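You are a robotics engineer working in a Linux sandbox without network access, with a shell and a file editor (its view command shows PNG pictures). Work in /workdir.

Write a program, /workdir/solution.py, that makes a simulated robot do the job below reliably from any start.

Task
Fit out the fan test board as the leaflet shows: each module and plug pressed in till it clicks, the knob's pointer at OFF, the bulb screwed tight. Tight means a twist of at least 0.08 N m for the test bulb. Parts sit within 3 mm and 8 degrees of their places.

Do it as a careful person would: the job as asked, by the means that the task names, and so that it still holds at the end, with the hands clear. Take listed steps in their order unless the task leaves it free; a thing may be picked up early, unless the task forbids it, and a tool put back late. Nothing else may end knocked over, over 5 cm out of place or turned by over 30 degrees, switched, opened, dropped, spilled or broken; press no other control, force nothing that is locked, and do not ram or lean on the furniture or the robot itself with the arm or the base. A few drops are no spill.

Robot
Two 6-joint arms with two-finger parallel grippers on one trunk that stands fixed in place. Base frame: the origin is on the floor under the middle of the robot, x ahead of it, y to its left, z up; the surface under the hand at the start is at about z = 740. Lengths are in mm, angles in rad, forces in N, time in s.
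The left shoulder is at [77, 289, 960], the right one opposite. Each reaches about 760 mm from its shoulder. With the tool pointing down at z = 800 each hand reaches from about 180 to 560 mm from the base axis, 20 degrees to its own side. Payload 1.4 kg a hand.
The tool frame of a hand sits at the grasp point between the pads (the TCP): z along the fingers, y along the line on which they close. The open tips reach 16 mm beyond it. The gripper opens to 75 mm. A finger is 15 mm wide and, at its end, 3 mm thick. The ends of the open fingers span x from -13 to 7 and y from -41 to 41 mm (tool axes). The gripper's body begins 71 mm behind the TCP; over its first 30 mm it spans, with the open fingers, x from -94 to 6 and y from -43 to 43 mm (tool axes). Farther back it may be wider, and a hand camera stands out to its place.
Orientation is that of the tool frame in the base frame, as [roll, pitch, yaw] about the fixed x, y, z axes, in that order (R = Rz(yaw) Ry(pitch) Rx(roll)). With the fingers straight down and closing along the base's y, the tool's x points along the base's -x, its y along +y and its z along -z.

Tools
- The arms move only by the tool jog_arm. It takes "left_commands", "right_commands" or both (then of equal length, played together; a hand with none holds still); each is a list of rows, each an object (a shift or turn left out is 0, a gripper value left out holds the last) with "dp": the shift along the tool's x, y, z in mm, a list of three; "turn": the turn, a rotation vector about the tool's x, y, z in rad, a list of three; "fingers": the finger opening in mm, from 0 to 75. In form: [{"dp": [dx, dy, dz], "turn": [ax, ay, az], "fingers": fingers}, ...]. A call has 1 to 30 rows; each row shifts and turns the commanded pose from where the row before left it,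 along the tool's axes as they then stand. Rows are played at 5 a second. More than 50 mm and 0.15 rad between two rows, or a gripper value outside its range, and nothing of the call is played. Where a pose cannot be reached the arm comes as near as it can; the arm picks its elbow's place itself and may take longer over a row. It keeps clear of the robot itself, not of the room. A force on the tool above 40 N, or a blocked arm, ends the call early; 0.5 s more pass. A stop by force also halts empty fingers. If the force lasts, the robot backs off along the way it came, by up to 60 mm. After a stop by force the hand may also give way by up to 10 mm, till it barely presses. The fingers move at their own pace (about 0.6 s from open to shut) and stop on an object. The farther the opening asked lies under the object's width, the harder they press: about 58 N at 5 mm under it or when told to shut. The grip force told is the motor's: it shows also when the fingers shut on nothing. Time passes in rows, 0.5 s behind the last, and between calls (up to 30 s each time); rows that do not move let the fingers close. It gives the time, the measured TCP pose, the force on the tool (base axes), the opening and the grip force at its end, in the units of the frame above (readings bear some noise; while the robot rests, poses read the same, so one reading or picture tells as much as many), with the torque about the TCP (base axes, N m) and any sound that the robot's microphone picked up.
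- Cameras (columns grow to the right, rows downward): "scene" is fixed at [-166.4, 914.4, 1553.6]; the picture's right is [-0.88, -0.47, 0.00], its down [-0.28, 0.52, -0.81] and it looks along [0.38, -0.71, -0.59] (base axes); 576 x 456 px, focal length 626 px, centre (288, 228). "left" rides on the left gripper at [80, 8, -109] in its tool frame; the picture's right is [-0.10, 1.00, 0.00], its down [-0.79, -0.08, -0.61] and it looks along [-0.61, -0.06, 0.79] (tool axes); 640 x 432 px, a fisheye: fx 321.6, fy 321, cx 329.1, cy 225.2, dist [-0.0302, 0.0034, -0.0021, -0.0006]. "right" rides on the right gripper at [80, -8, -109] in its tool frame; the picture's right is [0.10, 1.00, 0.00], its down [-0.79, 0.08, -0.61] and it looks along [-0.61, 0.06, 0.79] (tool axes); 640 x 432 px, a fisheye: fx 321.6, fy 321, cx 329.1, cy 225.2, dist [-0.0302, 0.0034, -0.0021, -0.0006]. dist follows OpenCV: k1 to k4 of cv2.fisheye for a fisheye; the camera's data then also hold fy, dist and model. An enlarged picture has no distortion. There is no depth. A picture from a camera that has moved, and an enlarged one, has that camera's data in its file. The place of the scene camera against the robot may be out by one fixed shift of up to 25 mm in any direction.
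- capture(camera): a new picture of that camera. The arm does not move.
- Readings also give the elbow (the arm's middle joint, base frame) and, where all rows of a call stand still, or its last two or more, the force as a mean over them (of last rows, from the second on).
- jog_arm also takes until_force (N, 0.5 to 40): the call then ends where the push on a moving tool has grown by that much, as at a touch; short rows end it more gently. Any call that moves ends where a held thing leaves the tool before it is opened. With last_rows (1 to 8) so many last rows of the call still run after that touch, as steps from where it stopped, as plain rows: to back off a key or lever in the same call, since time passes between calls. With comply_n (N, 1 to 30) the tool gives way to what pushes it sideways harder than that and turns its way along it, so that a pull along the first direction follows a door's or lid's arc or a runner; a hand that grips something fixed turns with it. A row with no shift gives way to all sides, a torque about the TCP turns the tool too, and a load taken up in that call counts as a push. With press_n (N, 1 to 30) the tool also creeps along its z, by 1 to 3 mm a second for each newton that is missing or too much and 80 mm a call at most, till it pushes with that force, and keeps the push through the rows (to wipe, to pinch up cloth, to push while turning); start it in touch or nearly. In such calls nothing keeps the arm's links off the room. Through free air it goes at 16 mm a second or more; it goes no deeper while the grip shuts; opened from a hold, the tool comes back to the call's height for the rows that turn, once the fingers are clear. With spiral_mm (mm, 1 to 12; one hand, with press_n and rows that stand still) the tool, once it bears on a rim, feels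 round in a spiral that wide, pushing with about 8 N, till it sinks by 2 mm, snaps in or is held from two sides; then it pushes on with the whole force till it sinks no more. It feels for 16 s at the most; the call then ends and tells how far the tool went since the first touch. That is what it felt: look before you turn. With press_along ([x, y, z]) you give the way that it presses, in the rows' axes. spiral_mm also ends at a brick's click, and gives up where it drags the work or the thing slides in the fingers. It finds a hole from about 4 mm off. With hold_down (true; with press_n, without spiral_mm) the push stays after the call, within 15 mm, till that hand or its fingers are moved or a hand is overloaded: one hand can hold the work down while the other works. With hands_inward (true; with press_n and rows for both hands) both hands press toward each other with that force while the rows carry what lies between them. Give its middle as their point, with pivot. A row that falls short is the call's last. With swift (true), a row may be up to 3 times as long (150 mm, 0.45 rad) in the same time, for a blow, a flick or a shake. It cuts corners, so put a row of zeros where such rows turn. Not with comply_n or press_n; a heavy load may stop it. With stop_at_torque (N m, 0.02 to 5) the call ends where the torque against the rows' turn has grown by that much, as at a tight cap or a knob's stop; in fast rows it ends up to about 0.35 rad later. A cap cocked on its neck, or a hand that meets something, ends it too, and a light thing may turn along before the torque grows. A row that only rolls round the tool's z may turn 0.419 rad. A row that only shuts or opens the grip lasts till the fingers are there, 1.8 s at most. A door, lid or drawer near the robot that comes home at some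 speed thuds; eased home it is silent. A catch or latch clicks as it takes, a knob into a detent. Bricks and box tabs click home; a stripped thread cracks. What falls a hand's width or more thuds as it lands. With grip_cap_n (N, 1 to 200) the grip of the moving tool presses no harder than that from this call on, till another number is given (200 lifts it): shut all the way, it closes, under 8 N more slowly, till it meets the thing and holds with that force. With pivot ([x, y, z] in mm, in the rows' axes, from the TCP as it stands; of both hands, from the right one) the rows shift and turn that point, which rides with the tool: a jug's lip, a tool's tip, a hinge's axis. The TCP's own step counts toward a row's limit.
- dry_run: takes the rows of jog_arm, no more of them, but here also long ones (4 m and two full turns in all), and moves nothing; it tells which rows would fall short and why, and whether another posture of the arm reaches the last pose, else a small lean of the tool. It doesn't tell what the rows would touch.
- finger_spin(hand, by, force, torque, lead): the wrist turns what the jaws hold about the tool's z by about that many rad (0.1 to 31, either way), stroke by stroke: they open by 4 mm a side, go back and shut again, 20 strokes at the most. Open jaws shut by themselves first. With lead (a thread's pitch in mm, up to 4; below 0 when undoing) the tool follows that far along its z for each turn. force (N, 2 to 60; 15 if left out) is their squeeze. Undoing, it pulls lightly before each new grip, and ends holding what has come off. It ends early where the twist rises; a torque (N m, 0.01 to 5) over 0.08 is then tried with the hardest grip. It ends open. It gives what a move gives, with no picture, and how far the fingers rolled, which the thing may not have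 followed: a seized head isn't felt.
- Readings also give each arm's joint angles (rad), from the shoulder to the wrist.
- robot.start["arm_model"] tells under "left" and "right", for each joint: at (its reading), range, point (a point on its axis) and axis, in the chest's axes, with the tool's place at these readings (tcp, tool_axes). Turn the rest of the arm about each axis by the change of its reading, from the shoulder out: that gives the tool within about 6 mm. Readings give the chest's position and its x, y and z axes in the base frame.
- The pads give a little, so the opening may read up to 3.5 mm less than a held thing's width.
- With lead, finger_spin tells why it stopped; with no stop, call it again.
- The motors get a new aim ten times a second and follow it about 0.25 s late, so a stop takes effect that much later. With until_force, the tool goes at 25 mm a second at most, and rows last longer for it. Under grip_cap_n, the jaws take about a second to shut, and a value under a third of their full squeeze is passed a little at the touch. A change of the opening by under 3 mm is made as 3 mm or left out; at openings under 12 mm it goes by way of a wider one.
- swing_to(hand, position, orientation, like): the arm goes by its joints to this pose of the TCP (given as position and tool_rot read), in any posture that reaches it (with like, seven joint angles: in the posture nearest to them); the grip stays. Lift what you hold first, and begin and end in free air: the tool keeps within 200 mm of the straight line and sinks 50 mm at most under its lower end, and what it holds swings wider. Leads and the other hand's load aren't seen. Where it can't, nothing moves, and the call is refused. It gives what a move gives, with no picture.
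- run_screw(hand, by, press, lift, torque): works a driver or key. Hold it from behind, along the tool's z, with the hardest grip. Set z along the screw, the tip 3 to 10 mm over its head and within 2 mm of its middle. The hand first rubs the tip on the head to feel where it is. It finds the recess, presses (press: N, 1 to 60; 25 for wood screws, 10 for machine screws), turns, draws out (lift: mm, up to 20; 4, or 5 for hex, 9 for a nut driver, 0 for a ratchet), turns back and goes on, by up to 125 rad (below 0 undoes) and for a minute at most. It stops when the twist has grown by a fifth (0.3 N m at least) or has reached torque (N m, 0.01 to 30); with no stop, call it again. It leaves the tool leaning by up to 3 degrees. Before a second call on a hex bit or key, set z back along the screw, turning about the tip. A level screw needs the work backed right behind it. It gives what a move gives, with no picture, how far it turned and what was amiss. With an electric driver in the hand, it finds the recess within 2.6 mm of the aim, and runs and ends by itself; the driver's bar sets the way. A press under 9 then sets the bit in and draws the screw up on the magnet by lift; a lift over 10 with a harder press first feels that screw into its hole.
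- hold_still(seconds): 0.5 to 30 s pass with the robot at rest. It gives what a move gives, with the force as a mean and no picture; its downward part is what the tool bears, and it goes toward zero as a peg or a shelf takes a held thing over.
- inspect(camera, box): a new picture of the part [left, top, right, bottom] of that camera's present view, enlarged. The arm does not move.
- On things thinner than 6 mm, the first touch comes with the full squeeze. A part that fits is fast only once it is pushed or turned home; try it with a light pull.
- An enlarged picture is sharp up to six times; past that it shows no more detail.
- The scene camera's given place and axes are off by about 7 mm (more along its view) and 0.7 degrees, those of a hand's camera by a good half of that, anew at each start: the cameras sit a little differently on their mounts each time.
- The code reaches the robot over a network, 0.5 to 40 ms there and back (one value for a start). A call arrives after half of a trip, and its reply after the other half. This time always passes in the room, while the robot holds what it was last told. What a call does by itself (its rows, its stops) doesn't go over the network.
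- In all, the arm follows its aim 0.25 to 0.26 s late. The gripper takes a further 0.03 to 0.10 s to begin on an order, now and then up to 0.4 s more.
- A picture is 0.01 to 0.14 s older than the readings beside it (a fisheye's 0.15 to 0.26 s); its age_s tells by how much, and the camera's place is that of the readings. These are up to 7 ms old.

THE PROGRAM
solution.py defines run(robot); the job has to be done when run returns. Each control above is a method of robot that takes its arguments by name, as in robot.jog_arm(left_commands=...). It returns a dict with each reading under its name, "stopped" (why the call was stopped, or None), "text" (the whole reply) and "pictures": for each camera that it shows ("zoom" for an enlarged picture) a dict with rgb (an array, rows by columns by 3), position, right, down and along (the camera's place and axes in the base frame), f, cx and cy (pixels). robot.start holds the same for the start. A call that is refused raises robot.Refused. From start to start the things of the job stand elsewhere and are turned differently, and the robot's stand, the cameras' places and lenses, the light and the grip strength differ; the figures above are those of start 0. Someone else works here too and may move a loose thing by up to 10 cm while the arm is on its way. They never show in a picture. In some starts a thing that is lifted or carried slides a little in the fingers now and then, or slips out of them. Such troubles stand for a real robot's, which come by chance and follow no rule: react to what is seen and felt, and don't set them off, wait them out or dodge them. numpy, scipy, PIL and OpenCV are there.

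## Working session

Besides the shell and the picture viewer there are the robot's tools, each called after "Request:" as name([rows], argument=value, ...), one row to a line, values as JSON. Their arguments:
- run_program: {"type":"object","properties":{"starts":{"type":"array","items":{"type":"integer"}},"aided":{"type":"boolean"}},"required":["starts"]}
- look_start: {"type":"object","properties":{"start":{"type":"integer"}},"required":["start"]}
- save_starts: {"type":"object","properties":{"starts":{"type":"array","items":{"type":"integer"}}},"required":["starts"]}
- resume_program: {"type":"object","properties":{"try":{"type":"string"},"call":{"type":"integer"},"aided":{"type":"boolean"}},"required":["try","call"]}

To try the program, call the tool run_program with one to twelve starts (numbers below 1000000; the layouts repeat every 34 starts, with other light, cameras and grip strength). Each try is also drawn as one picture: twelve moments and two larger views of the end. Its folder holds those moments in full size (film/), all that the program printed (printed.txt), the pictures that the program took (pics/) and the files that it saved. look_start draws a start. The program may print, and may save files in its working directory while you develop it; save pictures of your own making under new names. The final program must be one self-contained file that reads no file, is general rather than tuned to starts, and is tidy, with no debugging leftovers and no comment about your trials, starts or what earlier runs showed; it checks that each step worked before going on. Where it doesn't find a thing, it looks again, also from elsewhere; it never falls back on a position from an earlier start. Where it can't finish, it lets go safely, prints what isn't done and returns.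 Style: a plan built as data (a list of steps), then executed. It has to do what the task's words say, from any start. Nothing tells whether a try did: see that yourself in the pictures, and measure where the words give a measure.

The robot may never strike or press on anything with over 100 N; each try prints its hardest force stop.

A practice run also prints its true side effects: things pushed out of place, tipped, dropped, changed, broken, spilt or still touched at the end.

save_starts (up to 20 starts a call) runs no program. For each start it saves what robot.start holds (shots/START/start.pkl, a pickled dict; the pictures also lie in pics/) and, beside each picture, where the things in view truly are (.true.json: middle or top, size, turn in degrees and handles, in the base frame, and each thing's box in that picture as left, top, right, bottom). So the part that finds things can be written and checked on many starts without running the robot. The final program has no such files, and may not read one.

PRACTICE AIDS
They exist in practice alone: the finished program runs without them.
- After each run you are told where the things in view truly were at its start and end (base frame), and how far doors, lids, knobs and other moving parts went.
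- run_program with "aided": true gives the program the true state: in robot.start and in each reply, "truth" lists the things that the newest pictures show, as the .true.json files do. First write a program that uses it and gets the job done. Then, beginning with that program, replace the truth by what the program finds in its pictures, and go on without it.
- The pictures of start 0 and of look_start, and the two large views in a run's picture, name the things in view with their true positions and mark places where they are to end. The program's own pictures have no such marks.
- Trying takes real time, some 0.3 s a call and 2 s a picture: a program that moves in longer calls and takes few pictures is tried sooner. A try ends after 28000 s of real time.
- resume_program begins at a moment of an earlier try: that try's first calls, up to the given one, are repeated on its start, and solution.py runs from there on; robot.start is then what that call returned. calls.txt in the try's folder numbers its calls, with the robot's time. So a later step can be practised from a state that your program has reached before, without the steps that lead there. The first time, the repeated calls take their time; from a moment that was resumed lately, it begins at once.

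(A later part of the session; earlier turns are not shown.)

Request:
run_program(starts=[22,41,51,39,35,37,40,42,48,47])

```text
start 22: the program ran to its end; ended at 1605 s after 951 calls; force stops 0; side effects: none; picture: runs/038_start22/film.png
truly, at the start (base frame, mm): bulb holder middle [592.0, 339.0, 763.0], turned -53.0 degrees; capacitor socket middle [377.0, 207.0, 753.0], turned -62.0 degrees; two-pin socket middle [454.0, -236.0, 753.0], turned -101.0 degrees; three-pin socket middle [679.0, 161.0, 753.0], turned -92.0 degrees; main switch middle [454.0, 142.0, 755.0], turned -110.0 degrees; fuse base middle [437.0, -159.0, 753.0], turned 94.0 degrees; pilot lamp middle [461.0, -85.0, 756.0], turned 149.0 degrees; rocker switch middle [394.0, -84.0, 755.0], turned -84.0 degrees; rocker switch middle [684.0, 253.0, 755.0], turned -176.0 degrees; rocker switch middle [371.0, 24.0, 755.0], turned -12.0 degrees; fan regulator middle [463.0, 284.0, 759.0], turned -17.0 degrees; test bulb middle [691.0, -244.0, 776.0], turned 49.0 degrees; fuse carrier middle [514.0, -316.0, 749.0], turned 47.0 degrees; regulator knob middle [543.0, -395.0, 749.0], turned 30.0 degrees; test capacitor middle [363.0, -245.0, 752.0], turned -157.0 degrees; test capacitor middle [520.0, -107.0, 758.0], turned 90.0 degrees
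truly, at the end (base frame, mm): bulb holder middle [611.0, 182.0, 787.0], turned -90.0 degrees; capacitor socket middle [611.0, 102.0, 778.0], turned -90.0 degrees; two-pin socket middle [611.0, 26.0, 778.0], turned -90.0 degrees; three-pin socket middle [611.0, -38.0, 778.0], turned -90.0 degrees; main switch middle [541.0, 194.0, 779.0], turned -90.0 degrees; fuse base middle [541.0, 158.0, 778.0], turned 90.0 degrees; pilot lamp middle [541.0, 122.0, 780.0], turned 90.0 degrees; rocker switch middle [541.0, 51.0, 780.0], turned -90.0 degrees; rocker switch middle [541.0, 20.0, 779.0], turned 90.0 degrees; rocker switch middle [541.0, 82.0, 779.0], turned 90.0 degrees; fan regulator middle [541.0, -38.0, 783.0], turned -90.0 degrees; test bulb middle [611.0, 182.0, 828.0], turned -178.0 degrees; fuse carrier middle [541.0, 158.0, 795.0], turned 90.0 degrees; regulator knob middle [541.0, -38.0, 801.0], turned -91.0 degrees; test capacitor middle [611.0, 121.0, 807.0], turned 90.0 degrees; test capacitor middle [611.0, 83.0, 807.0], turned 90.0 degrees
 223 capacitor socket: the fingers can't get round the capacitor socket
1599 All parts are fitted.
1605 cpu 54 rss 416 clicks 17

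start 41: the program ran to its end; ended at 1969 s after 1180 calls; force stops 1, the hardest at 40 N; side effects: none; picture: runs/038_start41/film.png
truly, at the start (base frame, mm): bulb holder middle [549.0, 327.0, 763.0], turned -41.0 degrees; capacitor socket middle [426.0, 20.0, 753.0], turned 22.0 degrees; two-pin socket middle [484.0, -425.0, 753.0], turned 82.0 degrees; three-pin socket middle [455.0, 166.0, 753.0], turned 175.0 degrees; main switch middle [424.0, -81.0, 755.0], turned -13.0 degrees; fuse base middle [411.0, 304.0, 753.0], turned 33.0 degrees; pilot lamp middle [440.0, -347.0, 756.0], turned 10.0 degrees; rocker switch middle [384.0, -159.0, 755.0], turned -177.0 degrees; rocker switch middle [376.0, 117.0, 755.0], turned 140.0 degrees; rocker switch middle [360.0, -287.0, 755.0], turned -68.0 degrees; fan regulator middle [377.0, 234.0, 759.0], turned -4.0 degrees; test bulb middle [639.0, -306.0, 782.0], turned -86.0 degrees; fuse carrier middle [331.0, -30.0, 749.0], turned -11.0 degrees; regulator knob middle [452.0, -208.0, 749.0], turned -23.0 degrees; test capacitor middle [412.0, -224.0, 752.0], turned -69.0 degrees; test capacitor middle [681.0, -14.0, 752.0], turned 80.0 degrees
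truly, at the end (base frame, mm): bulb holder middle [611.0, 132.0, 787.0], turned -90.0 degrees; capacitor socket middle [611.0, 52.0, 778.0], turned 90.0 degrees; two-pin socket middle [611.0, -24.0, 778.0], turned 90.0 degrees; three-pin socket middle [611.0, -88.0, 778.0], turned -90.0 degrees; main switch middle [541.0, 144.0, 779.0], turned 90.0 degrees; fuse base middle [541.0, 108.0, 778.0], turned 90.0 degrees; pilot lamp middle [541.0, 72.0, 780.0], turned 90.0 degrees; rocker switch middle [541.0, -30.0, 780.0], turned -90.0 degrees; rocker switch middle [541.0, 1.0, 779.0], turned 90.0 degrees; rocker switch middle [541.0, 32.0, 780.0], turned -90.0 degrees; fan regulator middle [541.0, -88.0, 783.0], turned -90.0 degrees; test bulb middle [611.0, 132.0, 828.0], turned -78.0 degrees; fuse carrier middle [541.0, 108.0, 795.0], turned 90.0 degrees; regulator knob middle [541.0, -88.0, 801.0], turned -90.0 degrees; test capacitor middle [611.0, 33.0, 807.0], turned -90.0 degrees; test capacitor middle [611.0, 71.0, 807.0], turned -90.0 degrees
 406 bulb holder: the left arm was stopped: it can't go there
1453 bulb: the fingers can't get round the bulb
1964 All parts are fitted.
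1969 cpu 284 rss 344 clicks 17

start 51: the program ran to its end; ended at 1514 s after 853 calls; force stops 0; side effects: none; picture: runs/038_start51/film.png
truly, at the start (base frame, mm): bulb holder middle [360.0, 169.0, 763.0], turned 114.0 degrees; capacitor socket middle [459.0, 161.0, 753.0], turned 2.0 degrees; two-pin socket middle [502.0, -507.0, 753.0], turned 94.0 degrees; three-pin socket middle [246.0, 192.0, 753.0], turned 153.0 degrees; main switch middle [307.0, -108.0, 755.0], turned 58.0 degrees; fuse base middle [227.0, -276.0, 753.0], turned 112.0 degrees; pilot lamp middle [237.0, -70.0, 756.0], turned -116.0 degrees; rocker switch middle [262.0, -210.0, 755.0], turned -161.0 degrees; rocker switch middle [310.0, -33.0, 755.0], turned 0.0 degrees; rocker switch middle [325.0, -180.0, 755.0], turned 128.0 degrees; fan regulator middle [272.0, 94.0, 759.0], turned 4.0 degrees; test bulb middle [619.0, -364.0, 776.0], turned 47.0 degrees; fuse carrier middle [531.0, -79.0, 749.0], turned -113.0 degrees; regulator knob middle [361.0, -527.0, 749.0], turned 5.0 degrees; test capacitor middle [244.0, -157.0, 752.0], turned 60.0 degrees; test capacitor middle [535.0, -123.0, 752.0], turned 152.0 degrees
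truly, at the end (base frame, mm): bulb holder middle [461.0, 32.0, 787.0], turned 90.0 degrees; capacitor socket middle [461.0, -48.0, 778.0], turned -90.0 degrees; two-pin socket middle [461.0, -124.0, 778.0], turned 90.0 degrees; three-pin socket middle [461.0, -188.0, 778.0], turned -90.0 degrees; main switch middle [391.0, 44.0, 779.0], turned 90.0 degrees; fuse base middle [391.0, 8.0, 778.0], turned -90.0 degrees; pilot lamp middle [391.0, -28.0, 780.0], turned -90.0 degrees; rocker switch middle [391.0, -68.0, 779.0], turned -90.0 degrees; rocker switch middle [391.0, -99.0, 779.0], turned 90.0 degrees; rocker switch middle [391.0, -130.0, 780.0], turned 90.0 degrees; fan regulator middle [391.0, -188.0, 783.0], turned -90.0 degrees; test bulb middle [461.0, 32.0, 828.0], turned 44.0 degrees; fuse carrier middle [391.0, 8.0, 795.0], turned -90.0 degrees; regulator knob middle [391.0, -188.0, 801.0], turned -89.0 degrees; test capacitor middle [461.0, -29.0, 807.0], turned -90.0 degrees; test capacitor middle [461.0, -67.0, 807.0], turned 90.0 degrees
 789 bulb: the fingers can't get round the bulb
1339 neon tester: the neon tester isn't where it was
1509 All parts are fitted.
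1514 cpu 109 rss 401 clicks 17

start 39: the program ran to its end; ended at 1412 s after 829 calls; force stops 1, the hardest at 40 N; side effects: none; picture: runs/038_start39/film.png
truly, at the start (base frame, mm): bulb holder middle [599.0, 363.0, 763.0], turned 89.0 degrees; capacitor socket middle [511.0, 313.0, 753.0], turned 151.0 degrees; two-pin socket middle [296.0, -181.0, 753.0], turned 17.0 degrees; three-pin socket middle [263.0, 228.0, 753.0], turned -118.0 degrees; main switch middle [312.0, -18.0, 755.0], turned -44.0 degrees; fuse base middle [333.0, -118.0, 753.0], turned 75.0 degrees; pilot lamp middle [309.0, 95.0, 756.0], turned -117.0 degrees; rocker switch middle [318.0, 159.0, 755.0], turned 78.0 degrees; rocker switch middle [383.0, -43.0, 755.0], turned 4.0 degrees; rocker switch middle [239.0, 127.0, 755.0], turned -169.0 degrees; fan regulator middle [367.0, 316.0, 759.0], turned 52.0 degrees; test bulb middle [615.0, -211.0, 759.0], turned 84.0 degrees; fuse carrier middle [293.0, -258.0, 749.0], turned 116.0 degrees; regulator knob middle [269.0, -329.0, 749.0], turned 123.0 degrees; test capacitor middle [447.0, -350.0, 752.0], turned -77.0 degrees; test capacitor middle [249.0, -42.0, 752.0], turned -34.0 degrees
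truly, at the end (base frame, mm): bulb holder middle [511.0, 182.0, 787.0], turned 90.0 degrees; capacitor socket middle [511.0, 102.0, 778.0], turned 90.0 degrees; two-pin socket middle [511.0, 26.0, 778.0], turned -90.0 degrees; three-pin socket middle [511.0, -38.0, 778.0], turned -90.0 degrees; main switch middle [441.0, 194.0, 780.0], turned -90.0 degrees; fuse base middle [441.0, 158.0, 778.0], turned 90.0 degrees; pilot lamp middle [441.0, 122.0, 780.0], turned -90.0 degrees; rocker switch middle [441.0, 51.0, 779.0], turned 90.0 degrees; rocker switch middle [441.0, 20.0, 779.0], turned 90.0 degrees; rocker switch middle [441.0, 82.0, 779.0], turned -90.0 degrees; fan regulator middle [441.0, -38.0, 783.0], turned -90.0 degrees; test bulb middle [511.0, 182.0, 828.0], turned 166.0 degrees; fuse carrier middle [441.0, 158.0, 795.0], turned 90.0 degrees; regulator knob middle [441.0, -38.0, 801.0], turned -89.0 degrees; test capacitor middle [511.0, 83.0, 807.0], turned -90.0 degrees; test capacitor middle [511.0, 121.0, 807.0], turned 90.0 degrees
 176 bulb holder: the bulb holder isn't where it was
1407 All parts are fitted.
1412 cpu 47 rss 340 clicks 17

start 35: the program ran to its end; ended at 1561 s after 924 calls; force stops 0; side effects: none; picture: runs/038_start35/film.png
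truly, at the start (base frame, mm): bulb holder middle [709.0, 269.0, 763.0], turned -21.0 degrees; capacitor socket middle [557.0, 278.0, 753.0], turned 36.0 degrees; two-pin socket middle [699.0, -317.0, 753.0], turned 110.0 degrees; three-pin socket middle [340.0, 216.0, 753.0], turned 19.0 degrees; main switch middle [324.0, -228.0, 755.0], turned 33.0 degrees; fuse base middle [623.0, 13.0, 753.0], turned -11.0 degrees; pilot lamp middle [318.0, -337.0, 756.0], turned -16.0 degrees; rocker switch middle [390.0, 63.0, 755.0], turned 33.0 degrees; rocker switch middle [355.0, -83.0, 755.0], turned 26.0 degrees; rocker switch middle [405.0, -16.0, 755.0], turned 74.0 degrees; fan regulator middle [463.0, 202.0, 759.0], turned -142.0 degrees; test bulb middle [407.0, -327.0, 776.0], turned 172.0 degrees; fuse carrier middle [462.0, -211.0, 749.0], turned -160.0 degrees; regulator knob middle [400.0, -389.0, 749.0], turned 113.0 degrees; test capacitor middle [367.0, -191.0, 752.0], turned 29.0 degrees; test capacitor middle [387.0, -132.0, 752.0], turned -119.0 degrees
truly, at the end (base frame, mm): bulb holder middle [561.0, 82.0, 787.0], turned -90.0 degrees; capacitor socket middle [561.0, 2.0, 778.0], turned -90.0 degrees; two-pin socket middle [561.0, -74.0, 778.0], turned 90.0 degrees; three-pin socket middle [561.0, -138.0, 778.0], turned -90.0 degrees; main switch middle [491.0, 94.0, 779.0], turned 90.0 degrees; fuse base middle [491.0, 58.0, 778.0], turned -90.0 degrees; pilot lamp middle [491.0, 22.0, 780.0], turned -90.0 degrees; rocker switch middle [491.0, -49.0, 779.0], turned 90.0 degrees; rocker switch middle [491.0, -18.0, 779.0], turned -90.0 degrees; rocker switch middle [491.0, -80.0, 779.0], turned 90.0 degrees; fan regulator middle [491.0,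 -138.0, 783.0], turned -90.0 degrees; test bulb middle [561.0, 82.0, 828.0], turned -111.0 degrees; fuse carrier middle [491.0, 58.0, 795.0], turned -90.0 degrees; regulator knob middle [491.0, -138.0, 801.0], turned -88.0 degrees; test capacitor middle [561.0, 21.0, 807.0], turned -90.0 degrees; test capacitor middle [561.0, -17.0, 807.0], turned -90.0 degrees
 270 two-pin socket: the two-pin socket isn't where it was
 537 pilot lamp: out of reach
1556 All parts are fitted.
1561 cpu 68 rss 341 clicks 17

start 37: the program ran to its end; ended at 1420 s after 833 calls; force stops 0; side effects: none; picture: runs/038_start37/film.png
truly, at the start (base frame, mm): bulb holder middle [511.0, 213.0, 763.0], turned 152.0 degrees; capacitor socket middle [343.0, 100.0, 753.0], turned -13.0 degrees; two-pin socket middle [331.0, -406.0, 753.0], turned -157.0 degrees; three-pin socket middle [573.0, 138.0, 753.0], turned -96.0 degrees; main switch middle [326.0, 7.0, 755.0], turned -34.0 degrees; fuse base middle [437.0, 128.0, 753.0], turned 69.0 degrees; pilot lamp middle [336.0, -496.0, 756.0], turned -20.0 degrees; rocker switch middle [327.0, 181.0, 755.0], turned 84.0 degrees; rocker switch middle [613.0, -78.0, 755.0], turned 179.0 degrees; rocker switch middle [418.0, 26.0, 755.0], turned 50.0 degrees; fan regulator middle [332.0, -105.0, 759.0], turned 92.0 degrees; test bulb middle [609.0, -248.0, 776.0], turned 41.0 degrees; fuse carrier middle [314.0, -318.0, 749.0], turned 78.0 degrees; regulator knob middle [367.0, -248.0, 749.0], turned -149.0 degrees; test capacitor middle [420.0, -421.0, 752.0], turned -163.0 degrees; test capacitor middle [439.0, -325.0, 766.0], turned 68.0 degrees
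truly, at the end (base frame, mm): bulb holder middle [561.0, 32.0, 787.0], turned 89.0 degrees; capacitor socket middle [561.0, -48.0, 778.0], turned -90.0 degrees; two-pin socket middle [561.0, -124.0, 778.0], turned -90.0 degrees; three-pin socket middle [561.0, -188.0, 778.0], turned -90.0 degrees; main switch middle [491.0, 44.0, 779.0], turned 90.0 degrees; fuse base middle [491.0, 8.0, 778.0], turned 90.0 degrees; pilot lamp middle [491.0, -28.0, 780.0], turned 90.0 degrees; rocker switch middle [491.0, -68.0, 779.0], turned 90.0 degrees; rocker switch middle [491.0, -130.0, 780.0], turned -90.0 degrees; rocker switch middle [491.0, -99.0, 779.0], turned 90.0 degrees; fan regulator middle [491.0, -188.0, 783.0], turned -90.0 degrees; test bulb middle [561.0, 32.0, 828.0], turned 48.0 degrees; fuse carrier middle [491.0, 8.0, 795.0], turned 90.0 degrees; regulator knob middle [491.0, -188.0, 801.0], turned -90.0 degrees; test capacitor middle [561.0, -29.0, 807.0], turned -90.0 degrees; test capacitor middle [561.0, -67.0, 807.0], turned 90.0 degrees
 372 three-pin socket: the three-pin socket isn't where it was
1416 All parts are fitted.
1420 cpu 66 rss 352 clicks 17

start 40: the program ran to its end; ended at 1448 s after 841 calls; force stops 0; side effects: none; picture: runs/038_start40/film.png
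truly, at the start (base frame, mm): bulb holder middle [748.0, 223.0, 763.0], turned 111.0 degrees; capacitor socket middle [565.0, 182.0, 753.0], turned 76.0 degrees; two-pin socket middle [322.0, 41.0, 753.0], turned 84.0 degrees; three-pin socket middle [304.0, 222.0, 753.0], turned -98.0 degrees; main switch middle [351.0, 109.0, 755.0], turned 84.0 degrees; fuse base middle [278.0, -83.0, 753.0], turned -107.0 degrees; pilot lamp middle [292.0, -149.0, 756.0], turned -149.0 degrees; rocker switch middle [356.0, -130.0, 755.0], turned -19.0 degrees; rocker switch middle [285.0, 147.0, 755.0], turned 120.0 degrees; rocker switch middle [370.0, -243.0, 755.0], turned -2.0 degrees; fan regulator middle [386.0, 209.0, 759.0], turned -165.0 degrees; test bulb middle [520.0, -201.0, 776.0], turned -28.0 degrees; fuse carrier middle [274.0, -291.0, 749.0], turned -105.0 degrees; regulator knob middle [518.0, -450.0, 749.0], turned -106.0 degrees; test capacitor middle [574.0, -110.0, 752.0], turned 122.0 degrees; test capacitor middle [319.0, -245.0, 752.0], turned -45.0 degrees
truly, at the end (base frame, mm): bulb holder middle [511.0, 82.0, 787.0], turned 90.0 degrees; capacitor socket middle [511.0, 2.0, 778.0], turned 90.0 degrees; two-pin socket middle [511.0, -74.0, 778.0], turned 90.0 degrees; three-pin socket middle [511.0, -138.0, 778.0], turned -90.0 degrees; main switch middle [441.0, 94.0, 779.0], turned 90.0 degrees; fuse base middle [441.0, 58.0, 778.0], turned -90.0 degrees; pilot lamp middle [441.0, 22.0, 780.0], turned -90.0 degrees; rocker switch middle [441.0, -49.0, 779.0], turned 90.0 degrees; rocker switch middle [441.0, -18.0, 779.0], turned 90.0 degrees; rocker switch middle [441.0, -80.0, 779.0], turned 90.0 degrees; fan regulator middle [441.0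, -138.0, 783.0], turned -90.0 degrees; test bulb middle [511.0, 82.0, 828.0], turned -28.0 degrees; fuse carrier middle [441.0, 58.0, 795.0], turned -90.0 degrees; regulator knob middle [441.0, -138.0, 801.0], turned -89.0 degrees; test capacitor middle [511.0, -17.0, 807.0], turned 90.0 degrees; test capacitor middle [511.0, 21.0, 807.0], turned 90.0 degrees
1255 capacitor: the right arm was stopped: stopped in row 7 (right hand): the held thing left the tool; the commanded pose is now the measured one
1443 All parts are fitted.
1448 cpu 85 rss 393 clicks 17

start 42: the program ran to its end; ended at 1582 s after 990 calls; force stops 1, the hardest at 40 N; side effects: none; picture: runs/038_start42/film.png
truly, at the start (base frame, mm): bulb holder middle [457.0, 224.0, 763.0], turned 103.0 degrees; capacitor socket middle [357.0, 203.0, 753.0], turned -102.0 degrees; two-pin socket middle [277.0, -362.0, 753.0], turned 97.0 degrees; three-pin socket middle [286.0, 327.0, 753.0], turned -37.0 degrees; main switch middle [372.0, 90.0, 755.0], turned -26.0 degrees; fuse base middle [558.0, 244.0, 753.0], turned 1.0 degrees; pilot lamp middle [253.0, -69.0, 756.0], turned -62.0 degrees; rocker switch middle [281.0, 36.0, 755.0], turned -87.0 degrees; rocker switch middle [343.0, -126.0, 755.0], turned 53.0 degrees; rocker switch middle [363.0, 18.0, 755.0], turned -167.0 degrees; fan regulator middle [361.0, 300.0, 759.0], turned -8.0 degrees; test bulb middle [517.0, -287.0, 782.0], turned -87.0 degrees; fuse carrier middle [579.0, 65.0, 749.0], turned -169.0 degrees; regulator knob middle [298.0, -15.0, 749.0], turned 157.0 degrees; test capacitor middle [372.0, -329.0, 752.0], turned -165.0 degrees; test capacitor middle [534.0, -349.0, 752.0], turned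 118.0 degrees
truly, at the end (base frame, mm): bulb holder middle [511.0, 132.0, 787.0], turned 90.0 degrees; capacitor socket middle [511.0, 52.0, 778.0], turned 90.0 degrees; two-pin socket middle [511.0, -24.0, 778.0], turned -90.0 degrees; three-pin socket middle [511.0, -88.0, 778.0], turned -90.0 degrees; main switch middle [441.0, 144.0, 779.0], turned 90.0 degrees; fuse base middle [441.0, 108.0, 778.0], turned -90.0 degrees; pilot lamp middle [441.0, 72.0, 780.0], turned -90.0 degrees; rocker switch middle [441.0, 32.0, 779.0], turned -90.0 degrees; rocker switch middle [441.0, 1.0, 779.0], turned 90.0 degrees; rocker switch middle [441.0, -30.0, 779.0], turned -90.0 degrees; fan regulator middle [441.0, -88.0, 783.0], turned -90.0 degrees; test bulb middle [511.0, 132.0, 828.0], turned -88.0 degrees; fuse carrier middle [441.0, 108.0, 795.0], turned -90.0 degrees; regulator knob middle [441.0, -88.0, 801.0], turned -89.0 degrees; test capacitor middle [511.0, 71.0, 807.0], turned -90.0 degrees; test capacitor middle [511.0, 33.0, 807.0], turned 90.0 degrees
 228 capacitor socket: the capacitor socket isn't where it was
1578 All parts are fitted.
1582 cpu 60 rss 336 clicks 17

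start 48: the program ran to its end; ended at 794 s after 357 calls; force stops 0; side effects: tb can socket is still touched; picture: runs/038_start48/film.png
truly, at the start (base frame, mm): bulb holder middle [574.0, 348.0, 763.0], turned 31.0 degrees; capacitor socket middle [467.0, 292.0, 753.0], turned -169.0 degrees; two-pin socket middle [360.0, 86.0, 753.0], turned -52.0 degrees; three-pin socket middle [437.0, 384.0, 753.0], turned -157.0 degrees; main switch middle [407.0, 175.0, 755.0], turned 57.0 degrees; fuse base middle [380.0, 300.0, 753.0], turned -117.0 degrees; pilot lamp middle [521.0, -353.0, 756.0], turned 133.0 degrees; rocker switch middle [670.0, 189.0, 755.0], turned -156.0 degrees; rocker switch middle [442.0, -5.0, 755.0], turned 153.0 degrees; rocker switch middle [423.0, -87.0, 755.0], turned -158.0 degrees; fan regulator middle [438.0, 96.0, 759.0], turned -176.0 degrees; test bulb middle [777.0, -190.0, 776.0], turned -133.0 degrees; fuse carrier middle [484.0, -234.0, 749.0], turned 113.0 degrees; regulator knob middle [428.0, -239.0, 749.0], turned 126.0 degrees; test capacitor middle [565.0, -315.0, 752.0], turned -87.0 degrees; test capacitor middle [418.0, -197.0, 752.0], turned 175.0 degrees
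truly, at the end (base frame, mm): bulb holder middle [611.0, 182.0, 787.0], turned 90.0 degrees; capacitor socket middle [222.0, 356.0, 986.0], turned 20.0 degrees; two-pin socket middle [360.0, 86.0, 753.0], turned -52.0 degrees; three-pin socket middle [437.0, 384.0, 753.0], turned -157.0 degrees; main switch middle [403.0, 170.0, 755.0], turned 55.0 degrees; fuse base middle [380.0, 300.0, 753.0], turned -117.0 degrees; pilot lamp middle [521.0, -353.0, 756.0], turned 133.0 degrees; rocker switch middle [670.0, 189.0, 755.0], turned -156.0 degrees; rocker switch middle [442.0, -5.0, 755.0], turned 153.0 degrees; rocker switch middle [423.0, -87.0, 755.0], turned -158.0 degrees; fan regulator middle [438.0, 96.0, 759.0], turned -176.0 degrees; test bulb middle [777.0, -190.0, 776.0], turned -133.0 degrees; fuse carrier middle [484.0, -234.0, 749.0], turned 113.0 degrees; regulator knob middle [428.0, -239.0, 749.0], turned 126.0 degrees; test capacitor middle [565.0, -315.0, 752.0], turned -87.0 degrees; test capacitor middle [418.0, -197.0, 752.0], turned 175.0 degrees
 188 bulb holder: the bulb holder isn't where it was
 268 capacitor socket: the left arm was stopped: stopped in row 11 (left hand): the held thing left the tool; the commanded pose is now the measured one
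 341 capacitor socket: the capacitor socket isn't where it was
 764 capacitor socket: the capacitor socket isn't seen in the fingers
 766 capacitor socket: the capacitor socket isn't seen in the fingers
 769 capacitor socket: the capacitor socket isn't seen in the fingers
 772 capacitor socket: the capacitor socket isn't seen in the fingers
 774 capacitor socket: the capacitor socket isn't seen in the fingers
 776 capacitor socket: the capacitor socket isn't seen in the fingers
 778 capacitor socket: the capacitor socket isn't seen in the fingers
 781 capacitor socket: the capacitor socket isn't seen in the fingers
 783 capacitor socket: the capacitor socket isn't seen in the fingers
 785 capacitor socket: the capacitor socket isn't seen in the fingers
 785 FAILED capacitor socket Trouble("the capacitor socket couldn't be fitted")
 788 Stopped: the capacitor socket couldn't be fitted. Not done: capacitor socket, two-pin socket, three-pin socket, main switch, fuse base, pilot lamp, rocker switch, rocker switch, rocker switch, fan regulator, bulb, fuse carrier, knob, capacitor, capacitor, neon tester, three-pin plug.
 794 cpu 199 rss 440 clicks 1

start 47: the program ran to its end; ended at 1556 s after 957 calls; force stops 1, the hardest at 40 N; side effects: none; picture: runs/038_start47/film.png
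truly, at the start (base frame, mm): bulb holder middle [483.0, 285.0, 763.0], turned 169.0 degrees; capacitor socket middle [579.0, 246.0, 753.0], turned 155.0 degrees; two-pin socket middle [385.0, -195.0, 753.0], turned -13.0 degrees; three-pin socket middle [363.0, 329.0, 753.0], turned -60.0 degrees; main switch middle [348.0, 164.0, 755.0], turned -146.0 degrees; fuse base middle [627.0, 162.0, 753.0], turned 172.0 degrees; pilot lamp middle [320.0, -236.0, 756.0], turned 83.0 degrees; rocker switch middle [370.0, 34.0, 755.0], turned 100.0 degrees; rocker switch middle [344.0, -28.0, 755.0], turned 49.0 degrees; rocker switch middle [403.0, -300.0, 755.0], turned -23.0 degrees; fan regulator middle [365.0, 243.0, 759.0], turned -80.0 degrees; test bulb middle [690.0, -214.0, 776.0], turned 90.0 degrees; fuse carrier middle [411.0, -6.0, 749.0], turned 143.0 degrees; regulator knob middle [417.0, -91.0, 749.0], turned -43.0 degrees; test capacitor middle [521.0, -168.0, 752.0], turned -103.0 degrees; test capacitor middle [475.0, -411.0, 752.0], turned -129.0 degrees
truly, at the end (base frame, mm): bulb holder middle [561.0, 132.0, 787.0], turned 90.0 degrees; capacitor socket middle [561.0, 52.0, 778.0], turned 90.0 degrees; two-pin socket middle [561.0, -24.0, 778.0], turned -90.0 degrees; three-pin socket middle [561.0, -88.0, 778.0], turned -90.0 degrees; main switch middle [491.0, 144.0, 779.0], turned -90.0 degrees; fuse base middle [491.0, 108.0, 778.0], turned 90.0 degrees; pilot lamp middle [491.0, 72.0, 780.0], turned 90.0 degrees; rocker switch middle [491.0, 1.0, 779.0], turned 90.0 degrees; rocker switch middle [491.0, 32.0, 779.0], turned 90.0 degrees; rocker switch middle [491.0, -30.0, 779.0], turned 90.0 degrees; fan regulator middle [491.0, -88.0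, 783.0], turned -90.0 degrees; test bulb middle [561.0, 132.0, 828.0], turned 119.0 degrees; fuse carrier middle [491.0, 108.0, 795.0], turned -90.0 degrees; regulator knob middle [491.0, -88.0, 801.0], turned -89.0 degrees; test capacitor middle [561.0, 33.0, 807.0], turned -90.0 degrees; test capacitor middle [561.0, 71.0, 807.0], turned -90.0 degrees
1033 bulb: the fingers can't get round the bulb
1492 three-pin plug: the fingers can't get round the three-pin plug
1552 All parts are fitted.
1556 cpu 67 rss 382 clicks 17
```

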